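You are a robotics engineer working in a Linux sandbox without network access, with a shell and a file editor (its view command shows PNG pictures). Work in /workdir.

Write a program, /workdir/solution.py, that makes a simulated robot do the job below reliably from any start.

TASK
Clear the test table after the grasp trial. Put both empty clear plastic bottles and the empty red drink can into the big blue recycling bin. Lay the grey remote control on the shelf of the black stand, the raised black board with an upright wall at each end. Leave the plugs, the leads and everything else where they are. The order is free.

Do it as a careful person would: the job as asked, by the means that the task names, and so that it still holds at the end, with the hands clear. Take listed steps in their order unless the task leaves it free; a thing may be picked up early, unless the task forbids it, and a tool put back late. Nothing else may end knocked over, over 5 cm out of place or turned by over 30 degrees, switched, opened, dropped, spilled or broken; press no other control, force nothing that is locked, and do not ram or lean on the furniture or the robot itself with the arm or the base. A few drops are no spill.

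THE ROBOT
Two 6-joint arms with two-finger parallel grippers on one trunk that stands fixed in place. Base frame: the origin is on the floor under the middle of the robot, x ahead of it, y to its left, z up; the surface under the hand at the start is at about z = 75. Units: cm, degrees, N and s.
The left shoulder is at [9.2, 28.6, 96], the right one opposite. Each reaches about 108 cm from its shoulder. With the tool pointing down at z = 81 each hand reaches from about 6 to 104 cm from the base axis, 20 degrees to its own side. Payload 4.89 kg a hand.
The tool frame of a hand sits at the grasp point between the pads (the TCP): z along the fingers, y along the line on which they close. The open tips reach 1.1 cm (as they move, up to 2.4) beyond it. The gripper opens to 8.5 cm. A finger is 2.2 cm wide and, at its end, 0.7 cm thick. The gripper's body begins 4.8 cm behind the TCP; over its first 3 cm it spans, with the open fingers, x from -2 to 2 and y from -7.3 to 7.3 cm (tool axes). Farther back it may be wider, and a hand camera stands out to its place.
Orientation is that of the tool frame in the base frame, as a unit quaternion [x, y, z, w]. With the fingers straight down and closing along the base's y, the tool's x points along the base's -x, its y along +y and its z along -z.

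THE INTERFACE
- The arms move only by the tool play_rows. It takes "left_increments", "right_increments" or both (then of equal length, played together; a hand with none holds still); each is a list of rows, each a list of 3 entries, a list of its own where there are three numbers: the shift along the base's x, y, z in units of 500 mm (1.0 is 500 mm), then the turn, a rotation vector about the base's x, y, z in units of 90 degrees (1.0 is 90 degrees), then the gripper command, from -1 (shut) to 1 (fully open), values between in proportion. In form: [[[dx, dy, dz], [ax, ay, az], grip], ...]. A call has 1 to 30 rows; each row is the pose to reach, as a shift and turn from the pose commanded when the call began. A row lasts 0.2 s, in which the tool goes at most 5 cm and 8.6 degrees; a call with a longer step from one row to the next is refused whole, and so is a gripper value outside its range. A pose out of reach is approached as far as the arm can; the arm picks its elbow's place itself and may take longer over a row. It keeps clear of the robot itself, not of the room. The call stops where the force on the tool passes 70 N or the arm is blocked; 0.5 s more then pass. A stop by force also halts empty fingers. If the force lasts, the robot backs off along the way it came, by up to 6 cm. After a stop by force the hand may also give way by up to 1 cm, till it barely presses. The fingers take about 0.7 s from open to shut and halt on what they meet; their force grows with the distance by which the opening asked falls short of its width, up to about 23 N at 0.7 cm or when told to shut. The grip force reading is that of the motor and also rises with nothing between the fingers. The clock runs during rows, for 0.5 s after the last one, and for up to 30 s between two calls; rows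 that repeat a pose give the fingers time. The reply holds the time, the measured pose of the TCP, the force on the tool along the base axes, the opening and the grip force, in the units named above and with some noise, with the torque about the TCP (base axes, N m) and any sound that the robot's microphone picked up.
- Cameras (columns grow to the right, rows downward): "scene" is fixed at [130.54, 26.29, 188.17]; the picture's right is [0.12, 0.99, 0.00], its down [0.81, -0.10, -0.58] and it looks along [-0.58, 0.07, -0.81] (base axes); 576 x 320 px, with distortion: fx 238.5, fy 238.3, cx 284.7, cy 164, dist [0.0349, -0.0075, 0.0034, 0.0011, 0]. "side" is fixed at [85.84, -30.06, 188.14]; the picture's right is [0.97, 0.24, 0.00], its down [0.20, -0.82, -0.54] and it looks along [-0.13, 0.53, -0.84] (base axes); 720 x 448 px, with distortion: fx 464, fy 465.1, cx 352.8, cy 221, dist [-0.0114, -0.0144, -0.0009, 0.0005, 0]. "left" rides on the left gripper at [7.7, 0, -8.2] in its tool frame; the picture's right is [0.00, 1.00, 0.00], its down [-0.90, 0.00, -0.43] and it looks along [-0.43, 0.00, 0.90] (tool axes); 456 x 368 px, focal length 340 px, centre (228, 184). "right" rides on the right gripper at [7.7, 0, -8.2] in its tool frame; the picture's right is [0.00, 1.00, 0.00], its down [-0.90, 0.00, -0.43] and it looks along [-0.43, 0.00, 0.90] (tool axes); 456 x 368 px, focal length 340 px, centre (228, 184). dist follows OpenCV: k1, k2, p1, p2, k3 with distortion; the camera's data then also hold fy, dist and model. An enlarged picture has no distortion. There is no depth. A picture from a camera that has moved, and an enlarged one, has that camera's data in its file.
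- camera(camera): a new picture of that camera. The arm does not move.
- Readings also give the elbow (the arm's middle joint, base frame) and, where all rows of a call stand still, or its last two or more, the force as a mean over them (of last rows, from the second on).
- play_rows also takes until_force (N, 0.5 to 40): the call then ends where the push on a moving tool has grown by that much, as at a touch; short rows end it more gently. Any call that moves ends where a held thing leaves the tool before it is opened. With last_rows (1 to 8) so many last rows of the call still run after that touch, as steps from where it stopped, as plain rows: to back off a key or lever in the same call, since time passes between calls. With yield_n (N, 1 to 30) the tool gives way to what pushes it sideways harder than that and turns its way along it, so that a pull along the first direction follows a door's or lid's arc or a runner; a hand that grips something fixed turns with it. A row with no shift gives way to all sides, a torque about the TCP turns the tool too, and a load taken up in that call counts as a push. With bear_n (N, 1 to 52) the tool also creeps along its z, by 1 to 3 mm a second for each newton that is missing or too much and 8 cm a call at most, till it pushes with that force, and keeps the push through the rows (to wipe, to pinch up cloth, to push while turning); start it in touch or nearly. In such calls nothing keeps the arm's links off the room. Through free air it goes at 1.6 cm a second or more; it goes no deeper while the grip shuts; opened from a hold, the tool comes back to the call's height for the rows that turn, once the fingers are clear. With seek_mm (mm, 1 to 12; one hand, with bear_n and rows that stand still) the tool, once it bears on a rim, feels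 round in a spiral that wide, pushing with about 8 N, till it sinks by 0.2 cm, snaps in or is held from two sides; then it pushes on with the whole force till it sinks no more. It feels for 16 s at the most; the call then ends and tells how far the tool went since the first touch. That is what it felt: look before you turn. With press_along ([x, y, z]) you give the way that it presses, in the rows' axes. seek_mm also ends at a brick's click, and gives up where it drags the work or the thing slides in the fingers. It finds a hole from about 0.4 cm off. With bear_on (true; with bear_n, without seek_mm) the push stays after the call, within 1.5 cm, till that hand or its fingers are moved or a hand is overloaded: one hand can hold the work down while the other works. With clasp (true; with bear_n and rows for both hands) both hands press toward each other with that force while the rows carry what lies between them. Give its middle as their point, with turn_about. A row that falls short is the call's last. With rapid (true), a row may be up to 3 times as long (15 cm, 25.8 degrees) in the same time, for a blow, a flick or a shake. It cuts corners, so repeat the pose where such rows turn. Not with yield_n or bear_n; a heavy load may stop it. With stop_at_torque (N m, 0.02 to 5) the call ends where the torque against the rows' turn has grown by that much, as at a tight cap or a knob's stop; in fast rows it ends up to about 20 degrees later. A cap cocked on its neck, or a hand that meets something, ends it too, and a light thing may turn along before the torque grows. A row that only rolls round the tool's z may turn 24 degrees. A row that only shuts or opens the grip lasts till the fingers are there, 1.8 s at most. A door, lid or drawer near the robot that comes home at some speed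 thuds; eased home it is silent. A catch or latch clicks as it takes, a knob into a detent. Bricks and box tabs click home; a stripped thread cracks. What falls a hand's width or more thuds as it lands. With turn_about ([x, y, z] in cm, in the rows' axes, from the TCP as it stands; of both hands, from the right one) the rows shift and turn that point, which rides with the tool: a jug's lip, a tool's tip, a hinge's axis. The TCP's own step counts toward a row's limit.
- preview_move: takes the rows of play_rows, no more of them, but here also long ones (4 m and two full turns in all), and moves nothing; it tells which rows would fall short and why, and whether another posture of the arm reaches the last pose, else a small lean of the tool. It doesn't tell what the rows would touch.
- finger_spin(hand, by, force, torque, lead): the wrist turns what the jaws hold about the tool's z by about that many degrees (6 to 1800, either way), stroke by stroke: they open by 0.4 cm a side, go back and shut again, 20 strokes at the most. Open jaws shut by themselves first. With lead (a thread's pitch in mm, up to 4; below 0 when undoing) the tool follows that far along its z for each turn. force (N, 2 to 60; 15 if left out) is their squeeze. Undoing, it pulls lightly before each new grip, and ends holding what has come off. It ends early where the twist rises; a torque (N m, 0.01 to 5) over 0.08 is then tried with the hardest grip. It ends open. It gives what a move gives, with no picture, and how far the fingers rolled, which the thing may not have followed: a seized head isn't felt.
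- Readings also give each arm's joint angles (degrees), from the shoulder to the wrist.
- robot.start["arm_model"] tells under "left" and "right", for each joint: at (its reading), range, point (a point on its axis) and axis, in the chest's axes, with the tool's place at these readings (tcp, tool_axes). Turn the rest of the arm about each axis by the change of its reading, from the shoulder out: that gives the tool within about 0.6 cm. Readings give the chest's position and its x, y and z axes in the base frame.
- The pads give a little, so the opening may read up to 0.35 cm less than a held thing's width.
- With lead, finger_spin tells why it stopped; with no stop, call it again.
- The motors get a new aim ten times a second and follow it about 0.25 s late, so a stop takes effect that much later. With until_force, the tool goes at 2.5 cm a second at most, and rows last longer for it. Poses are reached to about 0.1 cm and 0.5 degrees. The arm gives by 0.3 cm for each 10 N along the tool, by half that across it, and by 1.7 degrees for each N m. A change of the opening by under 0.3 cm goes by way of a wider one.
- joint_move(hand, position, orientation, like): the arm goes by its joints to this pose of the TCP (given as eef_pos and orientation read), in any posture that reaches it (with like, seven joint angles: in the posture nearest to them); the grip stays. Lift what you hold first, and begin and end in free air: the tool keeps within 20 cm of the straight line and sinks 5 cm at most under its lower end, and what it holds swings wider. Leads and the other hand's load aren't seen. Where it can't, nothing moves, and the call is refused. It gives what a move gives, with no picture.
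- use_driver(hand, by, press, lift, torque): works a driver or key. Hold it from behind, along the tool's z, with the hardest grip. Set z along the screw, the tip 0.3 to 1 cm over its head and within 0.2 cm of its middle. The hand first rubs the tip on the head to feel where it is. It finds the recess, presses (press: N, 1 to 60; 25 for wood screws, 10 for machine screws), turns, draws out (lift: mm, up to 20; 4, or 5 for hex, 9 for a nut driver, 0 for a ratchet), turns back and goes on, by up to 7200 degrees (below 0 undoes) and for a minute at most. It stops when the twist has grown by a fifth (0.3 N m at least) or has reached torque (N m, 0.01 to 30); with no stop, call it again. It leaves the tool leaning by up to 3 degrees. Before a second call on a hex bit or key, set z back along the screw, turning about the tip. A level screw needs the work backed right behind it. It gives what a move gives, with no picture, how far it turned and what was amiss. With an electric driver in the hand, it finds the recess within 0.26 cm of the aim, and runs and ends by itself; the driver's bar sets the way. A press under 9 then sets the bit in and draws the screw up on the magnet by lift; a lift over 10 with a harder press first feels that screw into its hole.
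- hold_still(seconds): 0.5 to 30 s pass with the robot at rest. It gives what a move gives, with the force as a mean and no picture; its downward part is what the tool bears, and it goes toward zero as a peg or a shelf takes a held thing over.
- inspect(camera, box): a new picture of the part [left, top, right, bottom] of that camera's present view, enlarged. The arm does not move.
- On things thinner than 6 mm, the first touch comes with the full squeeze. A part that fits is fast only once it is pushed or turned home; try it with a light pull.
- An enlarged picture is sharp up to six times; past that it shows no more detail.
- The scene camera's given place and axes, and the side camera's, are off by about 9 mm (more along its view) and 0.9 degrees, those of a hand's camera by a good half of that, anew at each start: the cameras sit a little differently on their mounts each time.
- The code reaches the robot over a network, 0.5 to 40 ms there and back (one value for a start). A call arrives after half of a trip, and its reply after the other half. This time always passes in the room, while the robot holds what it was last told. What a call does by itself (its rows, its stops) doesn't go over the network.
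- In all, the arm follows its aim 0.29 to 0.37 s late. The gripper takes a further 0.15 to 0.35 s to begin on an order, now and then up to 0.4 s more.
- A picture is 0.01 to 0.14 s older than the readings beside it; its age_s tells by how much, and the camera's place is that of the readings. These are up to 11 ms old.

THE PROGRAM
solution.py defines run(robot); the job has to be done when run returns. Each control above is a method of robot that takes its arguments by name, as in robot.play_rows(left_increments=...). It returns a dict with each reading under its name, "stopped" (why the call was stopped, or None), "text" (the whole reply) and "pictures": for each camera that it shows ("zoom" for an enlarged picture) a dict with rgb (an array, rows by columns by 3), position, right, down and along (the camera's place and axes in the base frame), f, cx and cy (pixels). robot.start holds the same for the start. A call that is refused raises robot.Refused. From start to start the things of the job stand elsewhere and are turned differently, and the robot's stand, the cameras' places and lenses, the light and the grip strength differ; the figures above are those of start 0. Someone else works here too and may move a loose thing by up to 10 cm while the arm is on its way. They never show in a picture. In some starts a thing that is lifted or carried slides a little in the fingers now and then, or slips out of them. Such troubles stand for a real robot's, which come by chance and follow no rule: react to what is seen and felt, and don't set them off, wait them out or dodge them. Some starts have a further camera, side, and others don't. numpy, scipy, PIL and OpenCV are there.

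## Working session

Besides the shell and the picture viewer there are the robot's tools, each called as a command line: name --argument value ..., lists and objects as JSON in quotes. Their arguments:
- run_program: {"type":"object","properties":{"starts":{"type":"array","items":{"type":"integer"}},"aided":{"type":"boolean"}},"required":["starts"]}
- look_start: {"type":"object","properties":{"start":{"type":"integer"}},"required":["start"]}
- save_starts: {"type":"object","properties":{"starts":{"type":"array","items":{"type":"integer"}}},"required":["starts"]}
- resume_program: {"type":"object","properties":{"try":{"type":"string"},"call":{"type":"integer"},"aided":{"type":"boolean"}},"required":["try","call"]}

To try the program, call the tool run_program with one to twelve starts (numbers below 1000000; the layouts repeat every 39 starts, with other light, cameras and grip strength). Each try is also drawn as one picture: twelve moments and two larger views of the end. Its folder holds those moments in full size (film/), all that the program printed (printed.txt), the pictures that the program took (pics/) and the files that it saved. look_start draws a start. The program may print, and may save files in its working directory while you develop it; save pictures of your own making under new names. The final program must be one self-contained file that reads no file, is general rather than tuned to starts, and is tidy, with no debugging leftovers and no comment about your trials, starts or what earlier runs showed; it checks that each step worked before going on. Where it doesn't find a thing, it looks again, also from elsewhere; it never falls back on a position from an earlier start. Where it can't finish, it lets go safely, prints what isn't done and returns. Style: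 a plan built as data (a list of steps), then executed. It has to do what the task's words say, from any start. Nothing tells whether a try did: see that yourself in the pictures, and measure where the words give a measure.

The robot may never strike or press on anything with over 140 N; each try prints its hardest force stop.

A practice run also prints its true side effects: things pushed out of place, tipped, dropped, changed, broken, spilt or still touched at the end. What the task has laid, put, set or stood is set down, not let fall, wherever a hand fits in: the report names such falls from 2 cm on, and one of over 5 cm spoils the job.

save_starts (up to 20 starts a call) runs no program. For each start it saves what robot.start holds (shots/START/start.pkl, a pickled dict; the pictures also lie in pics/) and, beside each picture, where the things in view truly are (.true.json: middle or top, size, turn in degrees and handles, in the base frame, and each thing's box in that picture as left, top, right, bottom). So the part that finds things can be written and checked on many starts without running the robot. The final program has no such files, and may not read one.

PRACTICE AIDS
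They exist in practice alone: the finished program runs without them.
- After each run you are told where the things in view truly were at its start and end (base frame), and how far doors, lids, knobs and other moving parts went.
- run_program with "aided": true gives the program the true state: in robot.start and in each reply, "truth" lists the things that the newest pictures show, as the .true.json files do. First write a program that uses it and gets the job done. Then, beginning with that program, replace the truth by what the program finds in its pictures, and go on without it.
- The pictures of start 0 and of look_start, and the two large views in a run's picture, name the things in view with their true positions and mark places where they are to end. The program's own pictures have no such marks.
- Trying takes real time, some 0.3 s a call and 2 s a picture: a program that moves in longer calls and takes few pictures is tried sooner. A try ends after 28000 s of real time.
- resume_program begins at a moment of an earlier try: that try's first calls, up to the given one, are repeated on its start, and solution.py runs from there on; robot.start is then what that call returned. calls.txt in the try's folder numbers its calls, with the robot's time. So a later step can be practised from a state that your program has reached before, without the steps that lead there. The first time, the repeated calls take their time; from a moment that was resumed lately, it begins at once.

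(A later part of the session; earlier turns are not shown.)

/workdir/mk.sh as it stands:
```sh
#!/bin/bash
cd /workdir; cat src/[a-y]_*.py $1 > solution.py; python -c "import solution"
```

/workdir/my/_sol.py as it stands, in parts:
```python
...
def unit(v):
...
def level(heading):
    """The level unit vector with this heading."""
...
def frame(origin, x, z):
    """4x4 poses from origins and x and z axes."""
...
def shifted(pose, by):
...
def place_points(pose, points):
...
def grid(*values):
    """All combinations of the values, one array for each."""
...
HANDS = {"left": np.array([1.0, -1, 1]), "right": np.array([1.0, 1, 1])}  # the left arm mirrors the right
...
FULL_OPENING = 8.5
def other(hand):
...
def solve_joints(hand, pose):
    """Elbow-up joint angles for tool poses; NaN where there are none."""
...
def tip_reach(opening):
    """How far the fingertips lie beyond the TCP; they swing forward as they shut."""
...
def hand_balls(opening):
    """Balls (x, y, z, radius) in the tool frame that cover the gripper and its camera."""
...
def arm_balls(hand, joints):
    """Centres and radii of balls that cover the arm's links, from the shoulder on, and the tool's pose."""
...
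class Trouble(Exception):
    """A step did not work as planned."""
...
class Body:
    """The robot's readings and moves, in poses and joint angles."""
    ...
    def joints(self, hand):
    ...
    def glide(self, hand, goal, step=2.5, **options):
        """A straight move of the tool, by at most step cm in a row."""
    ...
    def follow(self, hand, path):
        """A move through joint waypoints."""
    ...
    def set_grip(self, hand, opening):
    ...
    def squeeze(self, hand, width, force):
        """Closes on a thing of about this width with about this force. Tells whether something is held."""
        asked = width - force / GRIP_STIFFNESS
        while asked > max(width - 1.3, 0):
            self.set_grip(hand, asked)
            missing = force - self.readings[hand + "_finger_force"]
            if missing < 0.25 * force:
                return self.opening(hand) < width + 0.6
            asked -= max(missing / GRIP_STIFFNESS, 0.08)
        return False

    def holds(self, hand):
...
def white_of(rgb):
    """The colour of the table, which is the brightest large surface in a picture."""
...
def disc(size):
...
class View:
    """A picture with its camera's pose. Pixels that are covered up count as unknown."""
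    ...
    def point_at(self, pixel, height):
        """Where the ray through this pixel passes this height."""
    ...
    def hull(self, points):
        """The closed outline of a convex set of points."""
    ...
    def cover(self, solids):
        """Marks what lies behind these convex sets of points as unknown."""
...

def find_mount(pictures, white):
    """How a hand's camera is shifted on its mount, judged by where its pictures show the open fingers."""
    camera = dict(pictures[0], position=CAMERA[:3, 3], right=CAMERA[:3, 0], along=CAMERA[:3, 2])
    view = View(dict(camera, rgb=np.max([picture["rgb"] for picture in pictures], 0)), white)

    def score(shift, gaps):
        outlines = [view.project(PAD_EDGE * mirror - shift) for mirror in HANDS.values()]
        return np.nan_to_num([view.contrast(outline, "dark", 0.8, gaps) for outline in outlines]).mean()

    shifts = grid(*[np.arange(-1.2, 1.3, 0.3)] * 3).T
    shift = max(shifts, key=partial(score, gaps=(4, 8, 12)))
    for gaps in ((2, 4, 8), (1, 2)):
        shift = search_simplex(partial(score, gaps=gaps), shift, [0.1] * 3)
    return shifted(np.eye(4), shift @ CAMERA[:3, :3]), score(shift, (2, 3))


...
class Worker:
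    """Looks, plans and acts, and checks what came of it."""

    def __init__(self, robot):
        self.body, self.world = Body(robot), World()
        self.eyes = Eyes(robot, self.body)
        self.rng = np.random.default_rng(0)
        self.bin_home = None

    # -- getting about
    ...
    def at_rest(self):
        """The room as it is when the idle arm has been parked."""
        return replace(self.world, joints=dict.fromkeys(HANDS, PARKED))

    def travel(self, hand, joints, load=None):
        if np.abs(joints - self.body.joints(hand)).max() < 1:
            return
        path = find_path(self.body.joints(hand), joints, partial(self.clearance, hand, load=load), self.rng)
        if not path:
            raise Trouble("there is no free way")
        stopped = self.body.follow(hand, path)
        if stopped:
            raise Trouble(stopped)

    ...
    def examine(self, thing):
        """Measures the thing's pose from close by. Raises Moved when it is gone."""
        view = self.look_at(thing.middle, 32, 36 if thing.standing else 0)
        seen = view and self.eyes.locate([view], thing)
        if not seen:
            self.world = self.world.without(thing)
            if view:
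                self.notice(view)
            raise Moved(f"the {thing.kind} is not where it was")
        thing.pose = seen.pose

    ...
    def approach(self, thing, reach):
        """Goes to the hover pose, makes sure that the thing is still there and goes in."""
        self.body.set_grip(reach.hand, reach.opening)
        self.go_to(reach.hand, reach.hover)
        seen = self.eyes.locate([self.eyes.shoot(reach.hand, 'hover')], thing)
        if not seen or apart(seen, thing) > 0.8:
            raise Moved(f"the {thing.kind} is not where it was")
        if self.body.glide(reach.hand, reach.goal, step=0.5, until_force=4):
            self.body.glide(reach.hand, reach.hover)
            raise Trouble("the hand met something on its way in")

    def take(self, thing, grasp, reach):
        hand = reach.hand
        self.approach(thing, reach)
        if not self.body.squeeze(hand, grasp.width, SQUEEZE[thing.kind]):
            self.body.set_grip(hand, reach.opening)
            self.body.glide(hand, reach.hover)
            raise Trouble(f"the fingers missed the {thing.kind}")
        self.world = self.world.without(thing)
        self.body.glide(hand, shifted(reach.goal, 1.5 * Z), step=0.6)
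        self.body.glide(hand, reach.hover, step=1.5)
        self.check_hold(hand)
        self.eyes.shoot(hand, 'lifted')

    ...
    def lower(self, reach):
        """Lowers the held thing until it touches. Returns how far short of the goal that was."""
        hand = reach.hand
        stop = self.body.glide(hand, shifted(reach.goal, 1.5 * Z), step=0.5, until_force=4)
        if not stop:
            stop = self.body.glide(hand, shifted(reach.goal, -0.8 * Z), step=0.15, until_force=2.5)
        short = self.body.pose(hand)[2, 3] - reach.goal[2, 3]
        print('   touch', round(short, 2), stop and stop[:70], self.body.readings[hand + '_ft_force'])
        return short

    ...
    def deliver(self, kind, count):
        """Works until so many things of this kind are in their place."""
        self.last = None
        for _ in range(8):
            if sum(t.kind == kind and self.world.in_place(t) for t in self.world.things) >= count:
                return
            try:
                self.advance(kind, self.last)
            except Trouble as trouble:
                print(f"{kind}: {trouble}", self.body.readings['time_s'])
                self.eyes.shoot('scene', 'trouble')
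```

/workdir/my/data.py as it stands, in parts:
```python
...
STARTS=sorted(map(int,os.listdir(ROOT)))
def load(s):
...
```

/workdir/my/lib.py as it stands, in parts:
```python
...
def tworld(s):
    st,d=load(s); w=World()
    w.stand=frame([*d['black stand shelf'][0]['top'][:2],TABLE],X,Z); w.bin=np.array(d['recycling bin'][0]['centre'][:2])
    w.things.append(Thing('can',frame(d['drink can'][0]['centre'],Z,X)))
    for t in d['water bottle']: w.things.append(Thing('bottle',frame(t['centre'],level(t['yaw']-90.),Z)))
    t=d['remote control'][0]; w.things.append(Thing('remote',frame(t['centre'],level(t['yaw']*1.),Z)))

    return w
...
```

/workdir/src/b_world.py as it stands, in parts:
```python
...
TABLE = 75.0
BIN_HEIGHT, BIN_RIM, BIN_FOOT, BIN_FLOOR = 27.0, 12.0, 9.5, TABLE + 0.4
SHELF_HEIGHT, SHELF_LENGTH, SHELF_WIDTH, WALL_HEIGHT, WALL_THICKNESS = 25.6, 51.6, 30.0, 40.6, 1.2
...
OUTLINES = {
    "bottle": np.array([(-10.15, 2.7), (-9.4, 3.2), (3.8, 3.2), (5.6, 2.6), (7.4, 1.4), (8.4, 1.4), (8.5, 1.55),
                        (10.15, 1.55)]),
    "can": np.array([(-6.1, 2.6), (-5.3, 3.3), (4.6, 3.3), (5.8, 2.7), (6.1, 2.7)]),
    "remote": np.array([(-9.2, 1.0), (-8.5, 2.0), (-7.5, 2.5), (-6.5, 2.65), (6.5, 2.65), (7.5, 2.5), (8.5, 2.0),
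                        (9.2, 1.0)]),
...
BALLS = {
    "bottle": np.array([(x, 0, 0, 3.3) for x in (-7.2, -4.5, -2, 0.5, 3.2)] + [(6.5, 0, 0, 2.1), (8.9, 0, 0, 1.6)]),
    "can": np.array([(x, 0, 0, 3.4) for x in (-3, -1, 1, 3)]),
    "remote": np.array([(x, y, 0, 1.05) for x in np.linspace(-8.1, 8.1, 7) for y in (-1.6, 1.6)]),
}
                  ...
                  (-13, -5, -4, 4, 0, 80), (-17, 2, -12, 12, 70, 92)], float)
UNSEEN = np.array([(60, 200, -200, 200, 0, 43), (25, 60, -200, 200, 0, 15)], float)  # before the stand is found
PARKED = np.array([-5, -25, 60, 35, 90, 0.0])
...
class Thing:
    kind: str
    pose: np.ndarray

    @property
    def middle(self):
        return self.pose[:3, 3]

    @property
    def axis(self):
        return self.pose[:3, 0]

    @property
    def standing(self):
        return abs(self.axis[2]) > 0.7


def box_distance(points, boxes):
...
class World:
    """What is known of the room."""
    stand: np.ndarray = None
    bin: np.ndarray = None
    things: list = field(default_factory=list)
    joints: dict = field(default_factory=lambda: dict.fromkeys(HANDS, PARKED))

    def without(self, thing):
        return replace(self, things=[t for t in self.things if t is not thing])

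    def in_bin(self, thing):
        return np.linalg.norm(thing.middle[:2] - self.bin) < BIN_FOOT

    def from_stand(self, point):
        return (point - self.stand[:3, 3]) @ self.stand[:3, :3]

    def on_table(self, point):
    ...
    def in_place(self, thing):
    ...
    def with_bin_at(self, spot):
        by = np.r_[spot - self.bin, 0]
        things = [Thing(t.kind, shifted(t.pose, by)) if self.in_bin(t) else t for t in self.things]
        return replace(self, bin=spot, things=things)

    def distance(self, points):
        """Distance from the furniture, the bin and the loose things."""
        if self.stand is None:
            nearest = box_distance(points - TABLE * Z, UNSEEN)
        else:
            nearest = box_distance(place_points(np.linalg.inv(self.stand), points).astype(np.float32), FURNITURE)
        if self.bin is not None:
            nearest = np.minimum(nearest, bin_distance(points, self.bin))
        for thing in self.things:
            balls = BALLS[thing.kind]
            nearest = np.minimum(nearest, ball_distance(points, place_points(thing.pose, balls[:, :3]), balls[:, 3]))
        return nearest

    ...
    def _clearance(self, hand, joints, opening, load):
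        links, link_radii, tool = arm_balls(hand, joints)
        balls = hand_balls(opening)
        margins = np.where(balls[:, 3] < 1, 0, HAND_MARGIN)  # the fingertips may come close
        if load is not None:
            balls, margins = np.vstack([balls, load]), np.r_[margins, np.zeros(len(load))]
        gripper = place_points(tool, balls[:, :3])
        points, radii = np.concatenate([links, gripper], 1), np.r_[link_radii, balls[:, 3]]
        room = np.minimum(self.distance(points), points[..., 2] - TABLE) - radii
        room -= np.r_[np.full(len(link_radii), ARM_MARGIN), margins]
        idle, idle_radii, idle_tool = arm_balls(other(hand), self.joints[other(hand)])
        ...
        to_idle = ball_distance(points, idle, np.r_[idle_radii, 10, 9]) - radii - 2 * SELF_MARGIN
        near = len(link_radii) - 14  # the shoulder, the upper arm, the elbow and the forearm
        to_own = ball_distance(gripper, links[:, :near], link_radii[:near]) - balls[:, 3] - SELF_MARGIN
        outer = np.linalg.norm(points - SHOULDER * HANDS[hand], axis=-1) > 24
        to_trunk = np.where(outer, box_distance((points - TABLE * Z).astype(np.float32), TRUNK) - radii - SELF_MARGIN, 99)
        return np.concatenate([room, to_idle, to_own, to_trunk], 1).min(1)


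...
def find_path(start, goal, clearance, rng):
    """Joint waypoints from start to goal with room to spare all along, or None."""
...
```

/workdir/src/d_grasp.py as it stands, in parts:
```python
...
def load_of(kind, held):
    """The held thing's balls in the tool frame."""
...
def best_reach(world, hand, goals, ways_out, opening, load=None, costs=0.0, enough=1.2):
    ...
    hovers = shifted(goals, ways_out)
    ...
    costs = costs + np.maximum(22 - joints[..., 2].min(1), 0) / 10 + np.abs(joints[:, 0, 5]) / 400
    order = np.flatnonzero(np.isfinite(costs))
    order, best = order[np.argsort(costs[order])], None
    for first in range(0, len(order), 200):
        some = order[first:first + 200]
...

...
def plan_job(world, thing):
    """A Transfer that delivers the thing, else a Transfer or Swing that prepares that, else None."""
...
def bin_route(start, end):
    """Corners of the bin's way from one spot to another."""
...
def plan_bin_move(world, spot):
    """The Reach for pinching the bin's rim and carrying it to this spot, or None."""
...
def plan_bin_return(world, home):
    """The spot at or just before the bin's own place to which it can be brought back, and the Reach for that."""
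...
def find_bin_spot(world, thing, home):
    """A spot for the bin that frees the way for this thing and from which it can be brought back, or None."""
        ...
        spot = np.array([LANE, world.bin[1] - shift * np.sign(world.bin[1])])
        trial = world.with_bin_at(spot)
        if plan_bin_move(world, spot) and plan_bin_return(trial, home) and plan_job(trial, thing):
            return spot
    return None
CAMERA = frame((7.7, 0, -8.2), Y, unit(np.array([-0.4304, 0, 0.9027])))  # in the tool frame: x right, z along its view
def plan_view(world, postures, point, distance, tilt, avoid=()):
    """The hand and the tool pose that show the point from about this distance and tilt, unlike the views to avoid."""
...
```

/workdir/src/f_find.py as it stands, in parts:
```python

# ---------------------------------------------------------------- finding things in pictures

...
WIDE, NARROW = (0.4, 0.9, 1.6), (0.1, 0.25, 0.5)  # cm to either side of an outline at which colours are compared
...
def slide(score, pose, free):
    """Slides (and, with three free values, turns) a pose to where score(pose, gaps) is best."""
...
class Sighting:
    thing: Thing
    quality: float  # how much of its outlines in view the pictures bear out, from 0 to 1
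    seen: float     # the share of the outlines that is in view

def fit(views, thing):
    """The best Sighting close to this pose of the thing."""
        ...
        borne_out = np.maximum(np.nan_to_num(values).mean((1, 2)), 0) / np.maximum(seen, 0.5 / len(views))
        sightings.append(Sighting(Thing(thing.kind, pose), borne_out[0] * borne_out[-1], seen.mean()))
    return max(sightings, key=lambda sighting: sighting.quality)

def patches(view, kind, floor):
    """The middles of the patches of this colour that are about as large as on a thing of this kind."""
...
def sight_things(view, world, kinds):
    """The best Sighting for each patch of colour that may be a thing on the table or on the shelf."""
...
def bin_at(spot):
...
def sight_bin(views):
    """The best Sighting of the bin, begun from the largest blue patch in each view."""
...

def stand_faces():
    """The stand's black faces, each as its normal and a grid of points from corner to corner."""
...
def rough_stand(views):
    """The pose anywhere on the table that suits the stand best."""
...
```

View /workdir/my/m.png

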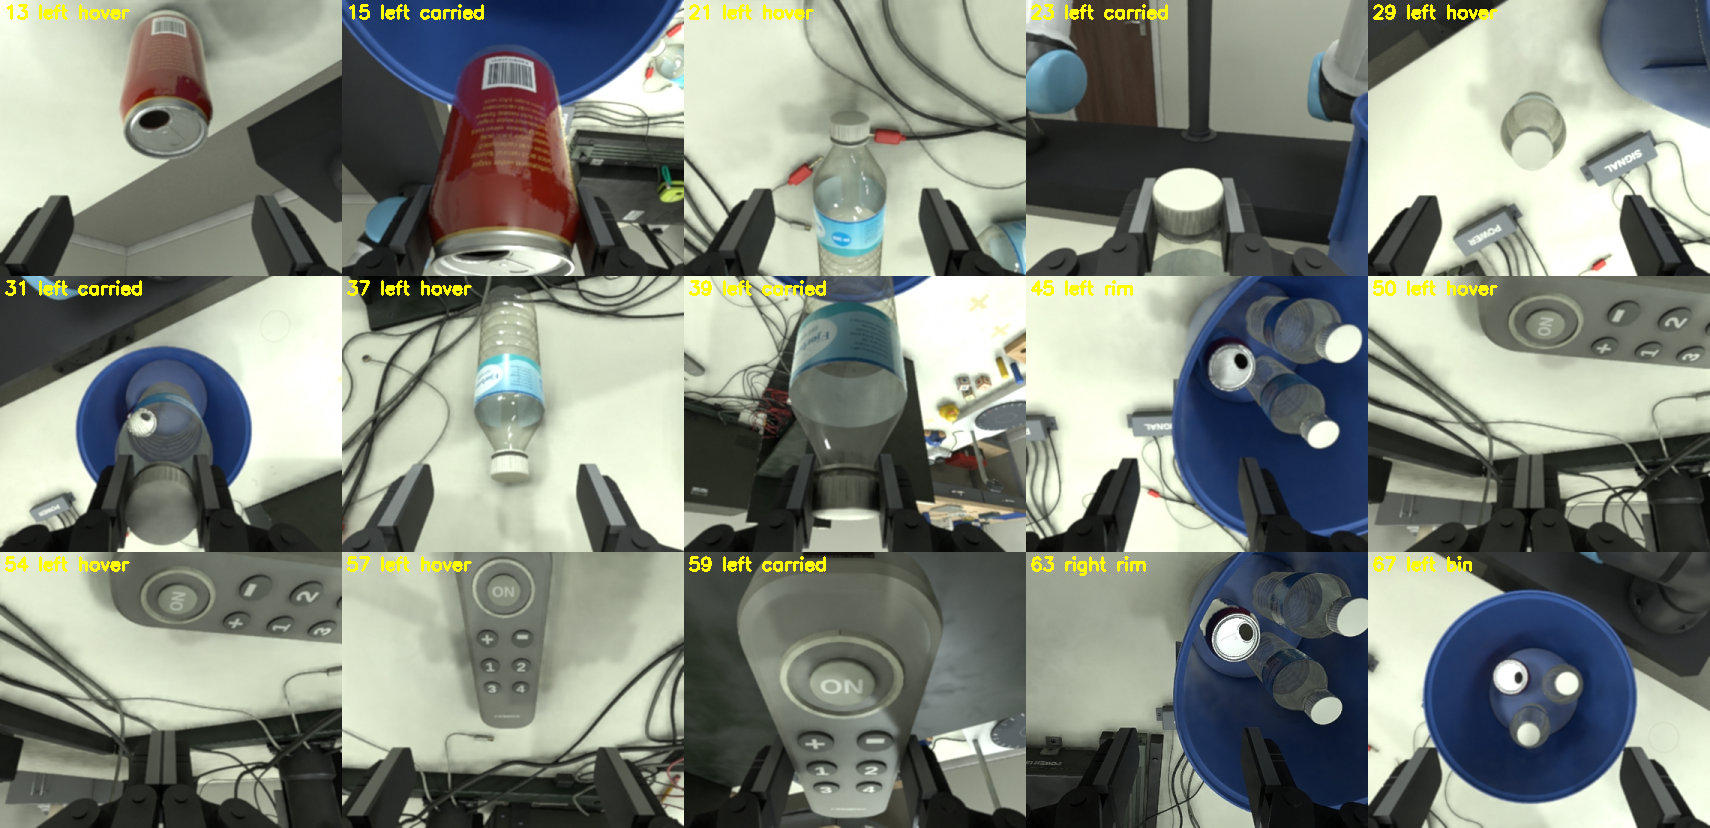

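```bash
cd /workdir; python - <<'E'
def sub(p,a,b,n=1):
    s=open(p).read(); assert s.count(a)>=1,(p,a); open(p,'w').write(s.replace(a,b) if n==0 else s.replace(a,b,n))
p='src/b_world.py'
sub(p,'''UNSEEN = np.array([(60, 200, -200, 200, 0, 43), (25, 60, -200, 200, 0, 15)], float)  # before the stand is found''',
 '''FAR_TABLE = np.array([(60, 200, -200, 200, 0, 43)], float)  # kept out of until the stand is found''')
sub(p,"box_distance(points - TABLE * Z, UNSEEN)","box_distance(points - TABLE * Z, FAR_TABLE)")
sub(p,'''    pose: np.ndarray

    @property
    def middle''','''    pose: np.ndarray
    setbacks: int = 0

    @property
    def middle''')
sub(p,'''    joints: dict = field(default_factory=lambda: dict.fromkeys(HANDS, PARKED))
''','''    joints: dict = field(default_factory=lambda: dict.fromkeys(HANDS, PARKED))
    floor: float = TABLE                          # the hands stay above it; raised while things may stand about unseen
    shunned: list = field(default_factory=list)   # the reaches that did not work
''')
sub(p,'''        room = np.minimum(self.distance(points), points[..., 2] - TABLE) - radii
''','''        near = len(link_radii) - 14  # the shoulder, the upper arm, the elbow and the forearm
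        floors = np.where(np.arange(len(radii)) < near, TABLE, self.floor)
        room = np.minimum(self.distance(points), points[..., 2] - floors) - radii
''')
sub(p,'''        near = len(link_radii) - 14  # the shoulder, the upper arm, the elbow and the forearm
        to_own''','''        to_own''')
sub(p,'''        things = [Thing(t.kind, shifted(t.pose, by)) if''','''        things = [Thing(t.kind, shifted(t.pose, by)) if''')
p='src/d_grasp.py'
sub(p,'''    order = np.flatnonzero(np.isfinite(costs))
''','''    for reach in world.shunned:
        if reach.hand == hand:
            costs = costs + 4 * np.maximum(1 - np.abs(joints[:, 0] - solve_joints(hand, reach.goal)).max(1) / 30, 0)
    order = np.flatnonzero(np.isfinite(costs))
''')
sub(p,'''        trial = world.with_bin_at(spot)
        if plan_bin_move(world, spot) and plan_bin_return(trial, home) and plan_job(trial, thing):
''','''        trial = world.with_bin_at(spot)
        if plan_bin_move(world, spot) and plan_bin_return(replace(trial, things=[]), home) and plan_job(trial, thing):
''')
p='src/f_find.py'
sub(p,'''    quality: float  # how much of its outlines in view the pictures bear out, from 0 to 1
''','''    quality: float  # how well the pictures bear out its colour and its shape together, from 0 to 1
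    shape: float    # its shape alone
''')
sub(p,"borne_out[0] * borne_out[-1], seen.mean())","borne_out[0] * borne_out[-1], borne_out[-1], seen.mean())")
sub(p,'''def patches(view''','''def still_there(view, thing):
    """Whether a view from very near shows the thing where it was measured."""
    sighting = fit([view], thing)
    along, *across = (sighting.thing.middle - thing.middle) @ thing.pose[:3, :3]
    return sighting.shape > 0.2 and abs(along) < 2.2 and np.hypot(*across) < 1 and sighting.thing.axis @ thing.axis > 0.98


def patches(view''')
sub(p,'''def stand_faces():''','''def stray_in_bin(view, spot):
    """The place of the largest patch in the bin that is neither the bin's own blue nor covered up, or None."""
    inside = np.zeros(view.maps["blue"].shape, np.uint8)
    opening = np.r_[spot, TABLE + BIN_HEIGHT] + (BIN_RIM - 2) * level(np.arange(0, 360, 10.0))
    cv2.fillConvexPoly(inside, np.round(view.hull(opening)).astype(np.int32), 1)
    mask = cv2.morphologyEx(inside * (view.maps["blue"] < 0.7), cv2.MORPH_OPEN, disc(view.scale))
    _, _, stats, middles = cv2.connectedComponentsWithStats(mask)
    areas = stats[1:, cv2.CC_STAT_AREA] / view.scale ** 2
    if areas.max(initial=0) < 5:
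        return None
    offset = view.point_at(middles[1 + areas.argmax()], TABLE + 6)[:2] - spot
    return spot + offset * min(1, 5 / np.linalg.norm(offset))


def stand_faces():''')
s=open(p).read()
s+='''

def fit_stand(views, rough):
    """The stand's pose near a rough one, and how well it suits the views. It counts as turned only where that is plain."""
    score = partial(stand_agreement, views)
    poses = frame(rough[:3, 3] + grid(np.arange(-7.5, 8, 1.5), np.arange(-7.5, 8, 1.5), [0]).T, X, Z)
    square = slide(score, max(poses, key=partial(score, gaps=(1, 2, 3))), 2)
    askew = slide(score, square, 3)
    pose = askew if score(askew, NARROW) > 1.25 * score(square, NARROW) else square
    return pose, score(pose, WIDE) / len(views)
'''
open(p,'w').write(s)
E
cat > src/g_eyes.py <<'E'


# ---------------------------------------------------------------- the cameras

CORNERS = unit(grid(*[(-1, 0, 1)] * 3).T)
FINGER = np.array([(x, y, z) for x in (-1.25, 1.25) for y, z in ((-0.1, 0.15), (0.9, 0.15), (-0.1, -5), (3.4, -5))])


def around(centres, radii):
    """For each ball, points that enclose it."""
    return centres[:, None] + (radii[:, None, None] + 1) * CORNERS


def shell(thing):
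    """Points that enclose a thing."""
    balls = BALLS[thing.kind]
    return around(place_points(thing.pose, balls[:, :3]), balls[:, 3]).reshape(-1, 3)


class Eyes:
    """Takes pictures and turns them into Views in which the robot itself is covered up."""

    def __init__(self, robot, body):
        self.robot, self.body = robot, body
        self.albums = {hand: [robot.start["pictures"][hand]] for hand in HANDS}
        self.whites = {"scene": white_of(robot.start["pictures"]["scene"]["rgb"])}
        self.mounts = {}

    def calibrate(self, hand):
        """Takes one more picture of the open fingers. Tells whether the camera's mount is known well by now."""
        album = self.albums[hand]
        album.append(self.robot.camera(camera=hand)["pictures"][hand])
        self.whites[hand] = white_of(np.vstack([picture["rgb"] for picture in album]))
        self.mounts[hand], quality = find_mount(album, self.whites[hand])
        return len(album) > 2 and quality > 0.85

    def robot_parts(self, but=None):
        parts = []
        for hand in HANDS:
            parts += list(around(*arm_balls(hand, self.body.joints(hand))[:2]))
            if hand != but:
                balls = hand_balls(self.body.opening(hand))
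                parts += list(around(place_points(self.body.pose(hand), balls[:, :3]), balls[:, 3]))
        return parts

    def from_hand(self, hand):
        view = View(self.robot.camera(camera=hand)["pictures"][hand], self.whites[hand], self.mounts[hand])
        finger = FINGER + (0, self.body.opening(hand) / 2, tip_reach(self.body.opening(hand)))
        fingers = [place_points(self.body.pose(hand), finger * mirror) for mirror in HANDS.values()]
        view.cover(fingers + self.robot_parts(but=hand))
        return view

    def from_afar(self, point=None, radius=32):
        """The scene camera's view, all of it or enlarged around a point."""
        scene = self.robot.start["pictures"]["scene"]
        size = np.array(scene["rgb"].shape[1::-1])
        box = np.r_[0, 0, size]
        if point is not None:
            x, y, depth = np.array([scene["right"], scene["down"], scene["along"]]) @ (point - scene["position"])
            half = np.minimum(radius * scene["f"] / depth / size[1], 0.5) * size
            middle = np.clip((scene["cx"], scene["cy"]) + scene["f"] * np.array([x, y]) / depth, half, size - half)
            box = np.r_[middle - half, middle + half]
        picture = self.robot.inspect(camera="scene", box=np.round(box).astype(int).tolist())["pictures"]["zoom"]
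        view = View(picture, self.whites["scene"])
        view.cover(self.robot_parts())
        return view
E
cat > src/h_work.py <<'E'


# ---------------------------------------------------------------- the work

WANTED = {"can": 1, "bottle": 2, "remote": 1}
CONVINCING = {"bottle": 0.26, "can": 0.22, "remote": 0.45, "bin": 0.35}  # the quality of a Sighting that is believed
SQUEEZE = {"bottle": 11, "can": 9, "remote": 16}  # N; empty bottles and cans are easily crushed
LOOKOUTS = PARKED + np.outer((0, 0, 0, -30, -30, 15, -55), np.eye(6)[0]) + np.outer((0, 70, -70, 40, -40, 0, 0), np.eye(6)[5])
VANTAGE_POINTS = np.array([(-14, -44, 0), (-52, -44, 0), (-56, -4, 0), (-56, 28, 0), (8, -44, 0), (-58, -84, 0), (0, 0, 25),
                           (-60, 64, 0), (-4, 34, 0)], float)  # from the foot of the stand's middle
OVER_THINGS, OVER_BIN = TABLE + 13, TABLE + BIN_HEIGHT + 2


def believed(sighting):
    return sighting is not None and sighting.quality > CONVINCING[sighting.thing.kind] and sighting.seen > 0.6


class Worker:
    """Looks, plans and acts, and checks what came of it."""

    def __init__(self, robot):
        self.body, self.world = Body(robot), World(floor=OVER_BIN)
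        self.eyes = Eyes(robot, self.body)
        self.rng = np.random.default_rng(0)
        self.bin_home = None     # where the bin belongs
        self.scene_error = None  # of the bin's place as the scene camera sees it
        self.loads = {}          # for the hand that holds a thing, that thing's balls
        self.last_seen = None    # where to begin looking for a thing that is gone
        self.doubted = None      # where a thing last seemed to have been moved from
        self.look_alikes = []

    # -- getting about

    def clearance(self, hand, joints):
        self.world.joints = {name: self.body.joints(name) for name in HANDS}
        return self.world.clearance(hand, joints, self.body.opening(hand), self.loads.get(hand))

    def at_rest(self):
        """The room as it is when the idle arm has been parked."""
        return replace(self.world, joints=dict.fromkeys(HANDS, PARKED))

    def travel(self, hand, joints):
        if np.abs(joints - self.body.joints(hand)).max() < 1:
            return
        path = find_path(self.body.joints(hand), joints, partial(self.clearance, hand), self.rng)
        if not path:
            raise Trouble("there is no free way")
        stopped = self.body.follow(hand, path)
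        if stopped:
            raise Trouble(stopped)

    def park(self, hand):
        if np.abs(PARKED - self.body.joints(hand)).max() > 3:
            self.travel(hand, PARKED)

    def go_to(self, hand, pose):
        self.park(other(hand))
        self.travel(hand, solve_joints(hand, pose))

    # -- looking

    def look_at(self, point, distance, tilt, avoid):
        """A view of the point by a free hand, unlike those to avoid, to which it is added. None where there is none."""
        postures = {hand: self.body.joints(hand) for hand in HANDS if hand not in self.loads}
        found = plan_view(self.at_rest(), postures, point, distance, tilt, avoid)
        if not found:
            return None
        hand, pose = found
        avoid.append(pose @ CAMERA)
        self.go_to(hand, pose)
        self.body.set_grip(hand, FULL_OPENING)
        return self.eyes.from_hand(hand)

    def missing(self):
        return [kind for kind, count in WANTED.items() if sum(t.kind == kind for t in self.world.things) < count]

    def waiting(self, kind):
        """The things of this kind that are not yet in their place, the most promising first."""
        things = [t for t in self.world.things if t.kind == kind and not self.world.in_place(t)]
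        return sorted(things, key=lambda t: (t.setbacks, t.middle[0]))

    def sightings(self, view, kinds, known):
        """The believed Sightings outside the bin that are none of the known things, the best first."""
        view.cover(map(shell, known))
        sightings = [s for s in sight_things(view, self.world, kinds) if believed(s) and not self.world.in_bin(s.thing)]
        return sorted(sightings, key=lambda sighting: -sighting.quality)

    def notice(self, view):
        """Adds the missing things that this view shows."""
        for sighting in self.sightings(view, self.missing(), self.world.things + self.look_alikes):
            thing = sighting.thing
            if thing.kind in self.missing() and all(np.linalg.norm(t.middle - thing.middle) > 4.5 for t in self.world.things):
                self.world.things.append(thing)

    def search(self, kinds):
        """Looks the table over from two sides, and into the bin, until a thing of these kinds is missing no more."""
        points = list(place_points(self.world.stand, VANTAGE_POINTS))
        if self.last_seen is not None:
            points = sorted([np.r_[self.last_seen[:2], TABLE], *points], key=lambda p: np.linalg.norm(p - self.last_seen))
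        stations = [(point, []) for point in points]
        self.world.floor = OVER_THINGS
        try:
            for tilt in (24, 36):
                for point, avoid in stations:
                    if not set(kinds) & set(self.missing()):
                        return
                    view = self.look_at(point, 52, tilt, avoid)
                    if view:
                        self.notice(view)
                self.look_alikes = []
                self.look_for_stray(kinds)
        finally:
            self.world.floor = TABLE

    def look_for_stray(self, kinds):
        """Adds a bottle or the can that slipped out of the fingers and is seen to have fallen into the bin."""
        kinds = [kind for kind in kinds if kind in self.missing() and kind != "remote"]
        if kinds and self.last_seen is not None and np.linalg.norm(self.last_seen[:2] - self.world.bin) < 2 * BIN_RIM:
            view = self.measure_bin()
            view.cover(map(shell, self.world.things))
            spot = stray_in_bin(view, self.world.bin)
            if spot is not None:
                self.world.things.append(Thing(kinds[0], frame(np.r_[spot, BIN_FLOOR + OUTLINES[kinds[0]][-1, 0]], Z, X)))

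    def examine(self, thing):
        """Measures the thing's pose from close by, and forgets the thing when it is not there."""
        others, avoid = self.world.without(thing).things, []
        for _ in range(3):
            view = self.look_at(thing.middle, 32, 36 if thing.standing else 0, avoid)
            if not view:
                break
            sightings = self.sightings(view, [thing.kind], others) + [fit([view], thing)]
            sightings = [s for s in sightings if believed(s) and np.linalg.norm(s.thing.middle - thing.middle) < 16]
            if sightings:
                seen = max(sightings, key=lambda sighting: sighting.quality).thing
                centred = np.linalg.norm(seen.middle - thing.middle) < 3.8
                thing.pose, avoid = seen.pose, []
                if centred:
                    return
        self.world = self.world.without(thing)
        self.look_alikes.append(thing)
        raise Trouble(f"the {thing.kind} is not where it was seen")

    def measure_bin(self):
        """Measures the bin's place from above. Returns the view."""
        avoid = []
        for distance in (42, 42, 55, 55):
            view = self.look_at(np.r_[self.world.bin, TABLE + BIN_HEIGHT], distance, 0, avoid)
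            sighting = view and sight_bin([view])
            if believed(sighting):
                self.world = self.world.with_bin_at(sighting.thing.middle[:2])
                return view
        raise Trouble("the bin is not to be seen")

    def bin_from_afar(self):
        """Where the scene camera sees the bin, or None."""
        sighting = sight_bin([self.eyes.from_afar(np.r_[self.world.bin, TABLE + BIN_HEIGHT / 2])])
        return sighting.thing.middle[:2] if sighting and sighting.shape > 0.3 else None

    def follow_bin(self):
        """Measures the bin anew if it seems to have been moved, and tells whether it did."""
        spot, before = self.bin_from_afar(), self.world.bin
        if spot is None or self.scene_error is None or np.linalg.norm(spot - self.scene_error - before) < 2.5:
            return False
        self.world = self.world.with_bin_at(spot - self.scene_error)
        self.measure_bin()
        if np.linalg.norm(self.world.bin - before) > 4 > np.linalg.norm(self.bin_home - before):
            self.bin_home = self.world.bin  # someone has given it a new place
        return True

    # -- handling

    def go_in(self, reach, thing=None):
        """Goes to the hover pose, makes sure that the thing is still there and goes on to the goal."""
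        self.world.shunned.append(reach)
        self.body.set_grip(reach.hand, reach.opening)
        self.go_to(reach.hand, reach.hover)
        false_alarm = thing and self.doubted is not None and np.linalg.norm(self.doubted - thing.middle) < 1
        if thing and not false_alarm and not still_there(self.eyes.from_hand(reach.hand), thing):
            self.doubted = thing.middle
            self.world.shunned.pop()
            raise Trouble(f"the {thing.kind} seems to have been moved")
        if self.body.glide(reach.hand, reach.goal, step=0.5, until_force=4):
            self.body.glide(reach.hand, reach.hover)
            raise Trouble("the hand met something on its way in")
        self.world.shunned.pop()

    def take(self, thing, grasp, reach):
        hand = reach.hand
        self.go_in(reach, thing)
        if not self.body.squeeze(hand, grasp.width, SQUEEZE[thing.kind]):
            self.world.shunned.append(reach)
            self.body.set_grip(hand, reach.opening)
            self.body.glide(hand, reach.hover)
            raise Trouble(f"the fingers missed the {thing.kind}")
        self.world = self.world.without(thing)
        self.loads[hand] = load_of(thing.kind, grasp.held)
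        self.body.glide(hand, shifted(reach.goal, 1.5 * Z), step=0.6)
        self.body.glide(hand, reach.hover, step=1.5)

    def check_hold(self, hand, kind):
        if not self.body.holds(hand):
            self.loads, self.last_seen = {}, self.body.pose(hand)[:3, 3]
            raise Trouble(f"the {kind} slipped out of the fingers")

    def carry(self, kind, transfer):
        """Brings the held thing to where it touches down: at its place or, failing that, where it was taken."""
        hand, reach, held, tried = transfer.place.hand, transfer.place, transfer.grasp.held, []
        for attempt in range(8):
            self.check_hold(hand, kind)
            if attempt:
                reach = attempt < 6 and transfer.destination(self.at_rest(), hand, kind, held, transfer.grasp.width, tried=tried)
                reach = reach or transfer.pick
            try:
                self.go_to(hand, reach.hover)
                if attempt < 2 and transfer.destination is reach_into_bin and self.follow_bin():
                    continue
            except Trouble:
                self.check_hold(hand, kind)
                self.world.shunned.append(reach)
                continue
            self.check_hold(hand, kind)
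            short = self.lower(kind, reach)
            if self.body.holds(hand) and (short < 2.5 or len(tried) > 2):
                return reach
            tried.append((reach.goal @ held)[:3, 3])
            self.body.glide(hand, reach.hover)
        raise Trouble(f"there is no place for the {kind}")

    def lower(self, kind, reach):
        """Lowers the held thing until it touches. Returns how far short of the goal that was."""
        hand = reach.hand
        if not self.body.glide(hand, shifted(reach.goal, 1.5 * Z), step=0.5, until_force=4):
            self.body.glide(hand, shifted(reach.goal, -0.8 * Z), step=0.15, until_force=2.5)
        if kind == "remote" and self.body.pose(hand)[2, 3] > reach.goal[2, 3] + 0.6:  # it hangs askew: lay it flat
            self.body.glide(hand, reach.goal, step=0.3, until_force=8)
        return self.body.pose(hand)[2, 3] - reach.goal[2, 3]

    def release(self, hand, opening, way_out):
        self.body.set_grip(hand, opening)
        self.loads = {}
        start = self.body.pose(hand)
        self.body.glide(hand, shifted(start, 4 * unit(way_out)), step=1)
        self.body.glide(hand, shifted(start, way_out), step=2)

    def shift(self, thing, transfer):
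        """Carries out a Transfer and looks at what came of it."""
        self.take(thing, transfer.grasp, transfer.pick)
        reach = self.carry(thing.kind, transfer)
        placed = Thing(thing.kind, reach.goal @ transfer.grasp.held)
        self.world.things.append(placed)
        self.last_seen = placed.middle
        self.release(reach.hand, reach.opening, (reach.hover - self.body.pose(reach.hand))[:3, 3])
        if self.world.in_bin(placed):
            self.measure_bin()
        elif self.world.in_place(placed):
            self.examine(placed)

    def swing(self, remote, swing):
        hand = swing.reach.hand
        self.go_in(swing.reach, remote)
        self.body.glide(hand, shifted(swing.reach.goal, swing.stroke), step=0.5, until_force=10)
        self.body.glide(hand, shifted(self.body.pose(hand), -0.08 * swing.stroke), step=1)
        self.body.glide(hand, shifted(self.body.pose(hand), 6 * Z))
        remote.pose = swing.outcome

    def move_bin(self, spot, reach):
        """Pinches the bin's rim and carries it just above the table."""
        hand = reach.hand
        self.go_in(reach)
        self.body.set_grip(hand, 0)
        self.body.glide(hand, shifted(reach.goal, 0.6 * Z), step=0.3)
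        for corner in bin_route(self.world.bin, spot)[1:]:
            if self.body.glide(hand, shifted(reach.goal, np.r_[corner - self.world.bin, 0.6]), step=0.5, until_force=10):
                break
        self.body.glide(hand, shifted(self.body.pose(hand), -0.6 * Z), step=0.3)
        self.world = self.world.with_bin_at(self.world.bin + (self.body.pose(hand) - reach.goal)[:2, 3])
        self.release(hand, reach.opening, 7 * Z)
        self.measure_bin()

    def let_go(self):
        """Sets whatever is still held down on what is under it."""
        for hand in list(self.loads):
            start = self.body.pose(hand)
            self.body.glide(hand, shifted(start, (TABLE - start[2, 3]) * Z), step=0.5, until_force=3)
            self.last_seen = self.body.pose(hand)[:3, 3]
            self.release(hand, min(self.body.opening(hand) + 2, FULL_OPENING), start[:3, 3] - self.last_seen + 2 * Z)

    def advance(self, thing):
        """One move toward bringing the thing to its place."""
        self.last_seen = thing.middle
        self.follow_bin()
        self.examine(thing)
        if self.world.in_place(thing):
            return
        move = plan_job(self.at_rest(), thing)
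        if isinstance(move, Swing):
            self.swing(thing, move)
        elif move:
            self.shift(thing, move)
        else:
            self.measure_bin()
            spot = find_bin_spot(self.at_rest(), thing, self.bin_home)
            if spot is None:
                raise Trouble(f"the {thing.kind} is out of reach")
            self.move_bin(spot, plan_bin_move(self.at_rest(), spot))

    # -- the steps of the plan; each returns at once when its aim has been reached before

    def calibrate(self):
        self.stand_clear()
        for hand in HANDS:
            for posture in LOOKOUTS:
                self.travel(hand, posture)
                if self.eyes.calibrate(hand):
                    break
            self.park(hand)

    def overviews(self):
        """Wide views of the table, time after time from other postures."""
        for posture in LOOKOUTS:
            for hand in HANDS:
                self.travel(hand, posture)
            yield [self.eyes.from_hand(hand) for hand in HANDS] + [self.eyes.from_afar()]

    def find_bin(self):
        for views in self.overviews():
            sighting = sight_bin(views)
            if sighting and sighting.shape > 0.3:
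                self.world.bin = sighting.thing.middle[:2]
                from_afar = self.bin_from_afar()
                self.measure_bin()
                self.bin_home, self.world.floor = self.world.bin, OVER_THINGS
                self.scene_error = None if from_afar is None else from_afar - self.world.bin
                return
        raise Trouble("the bin is not to be seen")

    def find_stand(self):
        for views in self.overviews():
            rough, avoid = rough_stand(views), []
            shelf = place_points(rough, np.array([(-12, 0, SHELF_HEIGHT)]))[0]
            close = [view for view in (self.look_at(shelf, 55, 30, avoid) for _ in range(2)) if view]
            pose, quality = fit_stand(close + views[:2], rough)
            if quality > 0.2:
                self.world.stand = pose
                return
        raise Trouble("the stand is not to be seen")

    def find_things(self):
        self.search(WANTED)
        if self.missing():
            raise Trouble("not seen: " + ", ".join(self.missing()))

    def deliver(self, kind, count):
        """Works until so many things of this kind are in their place."""
        self.world.shunned = []
        for _ in range(24):
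            if sum(t.kind == kind and self.world.in_place(t) for t in self.world.things) >= count:
                return
            if not self.waiting(kind):
                self.search([kind])
                if kind in self.missing() and not self.waiting(kind):
                    raise Trouble(f"the {kind} is not to be seen")
                continue
            thing = self.waiting(kind)[0]
            try:
                self.advance(thing)
            except Trouble as trouble:
                print(f"{trouble}; trying again")
                self.let_go()
                thing.setbacks += 1
                if thing.setbacks % 6 == 0:
                    raise
        raise Trouble("too many attempts")

    def restore_bin(self):
        for _ in range(4):
            if np.linalg.norm(self.world.bin - self.bin_home) < 2.5:
                return
            self.measure_bin()
            way_back = plan_bin_return(self.at_rest(), self.bin_home)
            if way_back:
                self.move_bin(*way_back)
        raise Trouble("the bin cannot be brought back")

    def stand_clear(self):
        for hand in sorted(HANDS, key=lambda hand: -self.body.pose(hand)[2, 3]):
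            self.park(hand)
E
cat > src/i_plan.py <<'E'


# ---------------------------------------------------------------- the plan

@dataclass
class Step:
    aim: str
    action: callable
    essential: bool = False  # the later steps cannot do without it


PLAN = [
    Step("calibrate the hand cameras", Worker.calibrate, essential=True),
    Step("find the recycling bin", Worker.find_bin, essential=True),
    Step("find the black stand", Worker.find_stand, essential=True),
    Step("find the bottles, the can and the remote", Worker.find_things),
    Step("put the can into the bin", partial(Worker.deliver, kind="can", count=1)),
    Step("put one bottle into the bin", partial(Worker.deliver, kind="bottle", count=1)),
    Step("put the other bottle into the bin", partial(Worker.deliver, kind="bottle", count=2)),
    Step("lay the remote on the shelf", partial(Worker.deliver, kind="remote", count=1)),
    Step("leave the bin where it belongs", Worker.restore_bin),
    Step("bring the hands clear", Worker.stand_clear),
]


def execute(worker, steps):
    """Carries the steps out. Returns those that are not done, each with the reason."""
    undone = []
    for i, step in enumerate(steps):
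        try:
            step.action(worker)
        except Trouble as trouble:
            undone.append((step, trouble))
            if step.essential:
                return undone + [(later, "not begun") for later in steps[i + 1:]]
    return undone


def run(robot):
    worker, steps = Worker(robot), PLAN
    for _ in range(3):
        undone = execute(worker, steps)
        if not undone:
            print("All is done.")
            return
        steps = PLAN[PLAN.index(undone[0][0]):]
    for step, reason in undone:
        print(f"Not done: {step.aim} ({reason})")
E
cat > my/z_log.py <<'E'


import pickle, sys
KINDS={'drink can':'can','water bottle':'bottle','remote control':'remote','recycling bin':'bin'}
LOG=[]; TRUE={}
class Spy:
    def __init__(s,robot): s.r,s.start,s.Refused,s.last,s.body=robot,robot.start,robot.Refused,None,None
    def __getattr__(s,name):
        def call(**k):
            r=getattr(s.r,name)(**k)
            if name in('camera','inspect'):
                f=sys._getframe(2); note=f.f_code.co_name; note=f.f_back.f_code.co_name if note=='look_at' else note
                LOG.append(dict(cam=k['camera'] if name=='camera' else 'zoom',note=note,reply=r,readings={a:b for a,b in W[0].body.readings.items() if a not in('pictures','truth')}))
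                for kind in set(KINDS.values()):
                    t=[t for t in r.get('truth',[]) if KINDS.get(t['name'])==kind]
                    if t: TRUE[kind]=t
            return r
        return call
W=[]
def yaw_of(t): return np.degrees(np.arctan2(t.axis[1],t.axis[0]))
def vs(t):
    s=f"{t.kind}{t.middle.round(1).tolist()}{'S' if t.standing else int(yaw_of(t))}".replace(' ','')
    if t.kind not in TRUE: return s
    u=min(TRUE[t.kind],key=lambda u:np.linalg.norm(u['centre'][:2]-t.middle[:2]))
    a=0 if t.standing else (yaw_of(t)-u['yaw']+(0 if t.kind=='remote' else 90)+180)%360-180
    if t.kind!='bottle': a=(a+90)%180-90
    return s+f" err {np.linalg.norm(u['centre'][:2]-t.middle[:2]):.1f} {a:.0f}d t{u['tilt']}"
def say(*a): print(f"{W[0].body.readings['time_s']:5.0f} p{len(LOG)}",*a)
def after(cls,name,f):
    g=getattr(cls,name) if cls else globals()[name]
    def h(*a,**k):
        r=g(*a,**k); f(r,*a); return r
    h.__name__=name
    setattr(cls,name,h) if cls else globals().__setitem__(name,h)
_init=Worker.__init__
def init(s,robot): W.append(s); _init(s,robot)
Worker.__init__=init
def desc(p):
    if not p: return 'none'
    if isinstance(p,Swing): return f'swing {p.reach.hand[0]} {p.reach.score:.1f}'
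    return ('relay ' if isinstance(p.destination,partial) else 'direct ')+f"{p.pick.hand[0]} t{np.degrees(np.arccos(-p.pick.goal[2,2])):.0f} {p.pick.score:.1f} {p.place.score:.1f}"
after(Worker,'examine',lambda r,s,t:say('exam',vs(t)))
after(Worker,'search',lambda r,s,k:say('search',' | '.join(vs(t) for t in s.world.things if not s.world.in_bin(t))))
after(Worker,'measure_bin',lambda r,s:say(vs(bin_at(s.world.bin))))
after(Worker,'follow_bin',lambda r,s:r and say('BIN SEEMED MOVED'))
after(Worker,'lower',lambda r,s,k,reach:(r>0.8 or r<-0.5) and say(f'touch {r:.1f}',s.body.readings[reach.hand+'_finger_force']))
after(None,'fit_stand',lambda r,*a:say('stand',r[0][:2,3].round(1),np.degrees(r[0][1,0]).round(1),round(float(r[1]),2)))
after(None,'find_mount',lambda r,a,w:len(a)>2 and r[1]<0.88 and say('mount',len(a),round(r[1],2)))
after(Body,'play',lambda r,s,h,p:r and 'changed by' not in r and say('STOP',r[:100]))
_shift,_swing,_run=Worker.shift,Worker.swing,run
def shift(s,t,m): say(' ',desc(m)); _shift(s,t,m)
def swing(s,t,m): say(' ',desc(m)); _swing(s,t,m)
Worker.shift,Worker.swing=shift,swing
def run(robot):
    try: _run(Spy(robot))
    finally:
        say([l for l in W[0].body.readings['text'].split('\n') if 'so far' in l])
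        pickle.dump(LOG,open('log.pkl','wb')); pickle.dump((W[0].whites if 0 else W[0].eyes.whites,W[0].eyes.mounts),open('eyes.pkl','wb'))
E
./mk.sh my/z_log.py; cd my; cat > t20.py <<'E'
from lib import *
rng=np.random.default_rng(0)
for s in STARTS:
    st,d=load(s); w=World(floor=OVER_BIN); w.joints={h:np.delete(np.array(st[h+'_joint angles'],float),2) for h in HANDS}; out=[]
    for h in sorted(HANDS,key=lambda h:-st[h+'_eef_pos'][2]):
        p=find_path(w.joints[h],PARKED,partial(w.clearance,h),rng); out.append(f"{h[0]} z{st[h+'_eef_pos'][2]:.0f} c{w.clearance(h,w.joints[h][None])[0]:.0f} {p and len(p)}")
        w.joints[h]=PARKED
    print(s,*out,end=' | ')
print(World(floor=OVER_BIN).clearance('left',LOOKOUTS))
E
python t20.py
```

```text
0 l z130 c4 2 r z121 c6 2 | 1 r z125 c5 2 l z121 c6 2 | 3 r z131 c6 2 l z126 c9 2 | 4 r z130 c6 2 l z126 c9 2 | 5 l z131 c8 2 r z128 c6 2 | 6 l z129 c3 3 r z126 c5 2 | 7 l z129 c2 2 r z124 c5 2 | 8 r z130 c5 2 l z124 c9 2 | 9 l z132 c3 3 r z121 c8 2 | 10 r z124 c5 2 l z121 c9 2 | 11 r z131 c6 2 l z127 c8 2 | 12 r z133 c9 2 l z129 c9 2 | 13 r z128 c6 2 l z126 c9 2 | 14 r z133 c9 2 l z132 c8 2 | 15 r z128 c6 2 l z128 c8 2 | 16 l z134 c5 2 r z121 c7 2 | 17 l z124 c3 4 r z121 c5 2 | 18 r z125 c5 2 l z125 c9 2 | 19 r z132 c9 2 l z124 c9 2 | 20 r z125 c5 2 l z124 c9 2 | 21 l z128 c4 2 r z125 c0 2 | 22 l z130 c6 2 r z130 c9 2 | 23 l z125 c9 2 r z123 c5 2 | 24 l z127 c6 2 r z126 c7 2 | 25 r z132 c9 2 l z121 c6 2 | 26 r z128 c6 2 l z126 c8 2 | 27 r z132 c5 2 l z121 c6 2 | 28 l z131 c8 2 r z124 c5 2 | 29 r z124 c5 2 l z121 c6 2 | 30 r z123 c3 4 l z121 c6 2 | 31 r z133 c7 2 l z129 c8 2 | 32 r z131 c9 2 l z121 c6 2 | 33 r z127 c8 2 l z127 c5 2 | 34 r z125 c5 2 l z125 c8 2 | 36 l z133 c4 2 r z124 c7 2 | 37 r z124 c7 2 l z121 c6 2 | 38 r z130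 c6 2 l z127 c9 2 | [5.99034309 5.99034309 5.78979754 2.92428112 2.92428112 6.81667331
 6.23238392]
```

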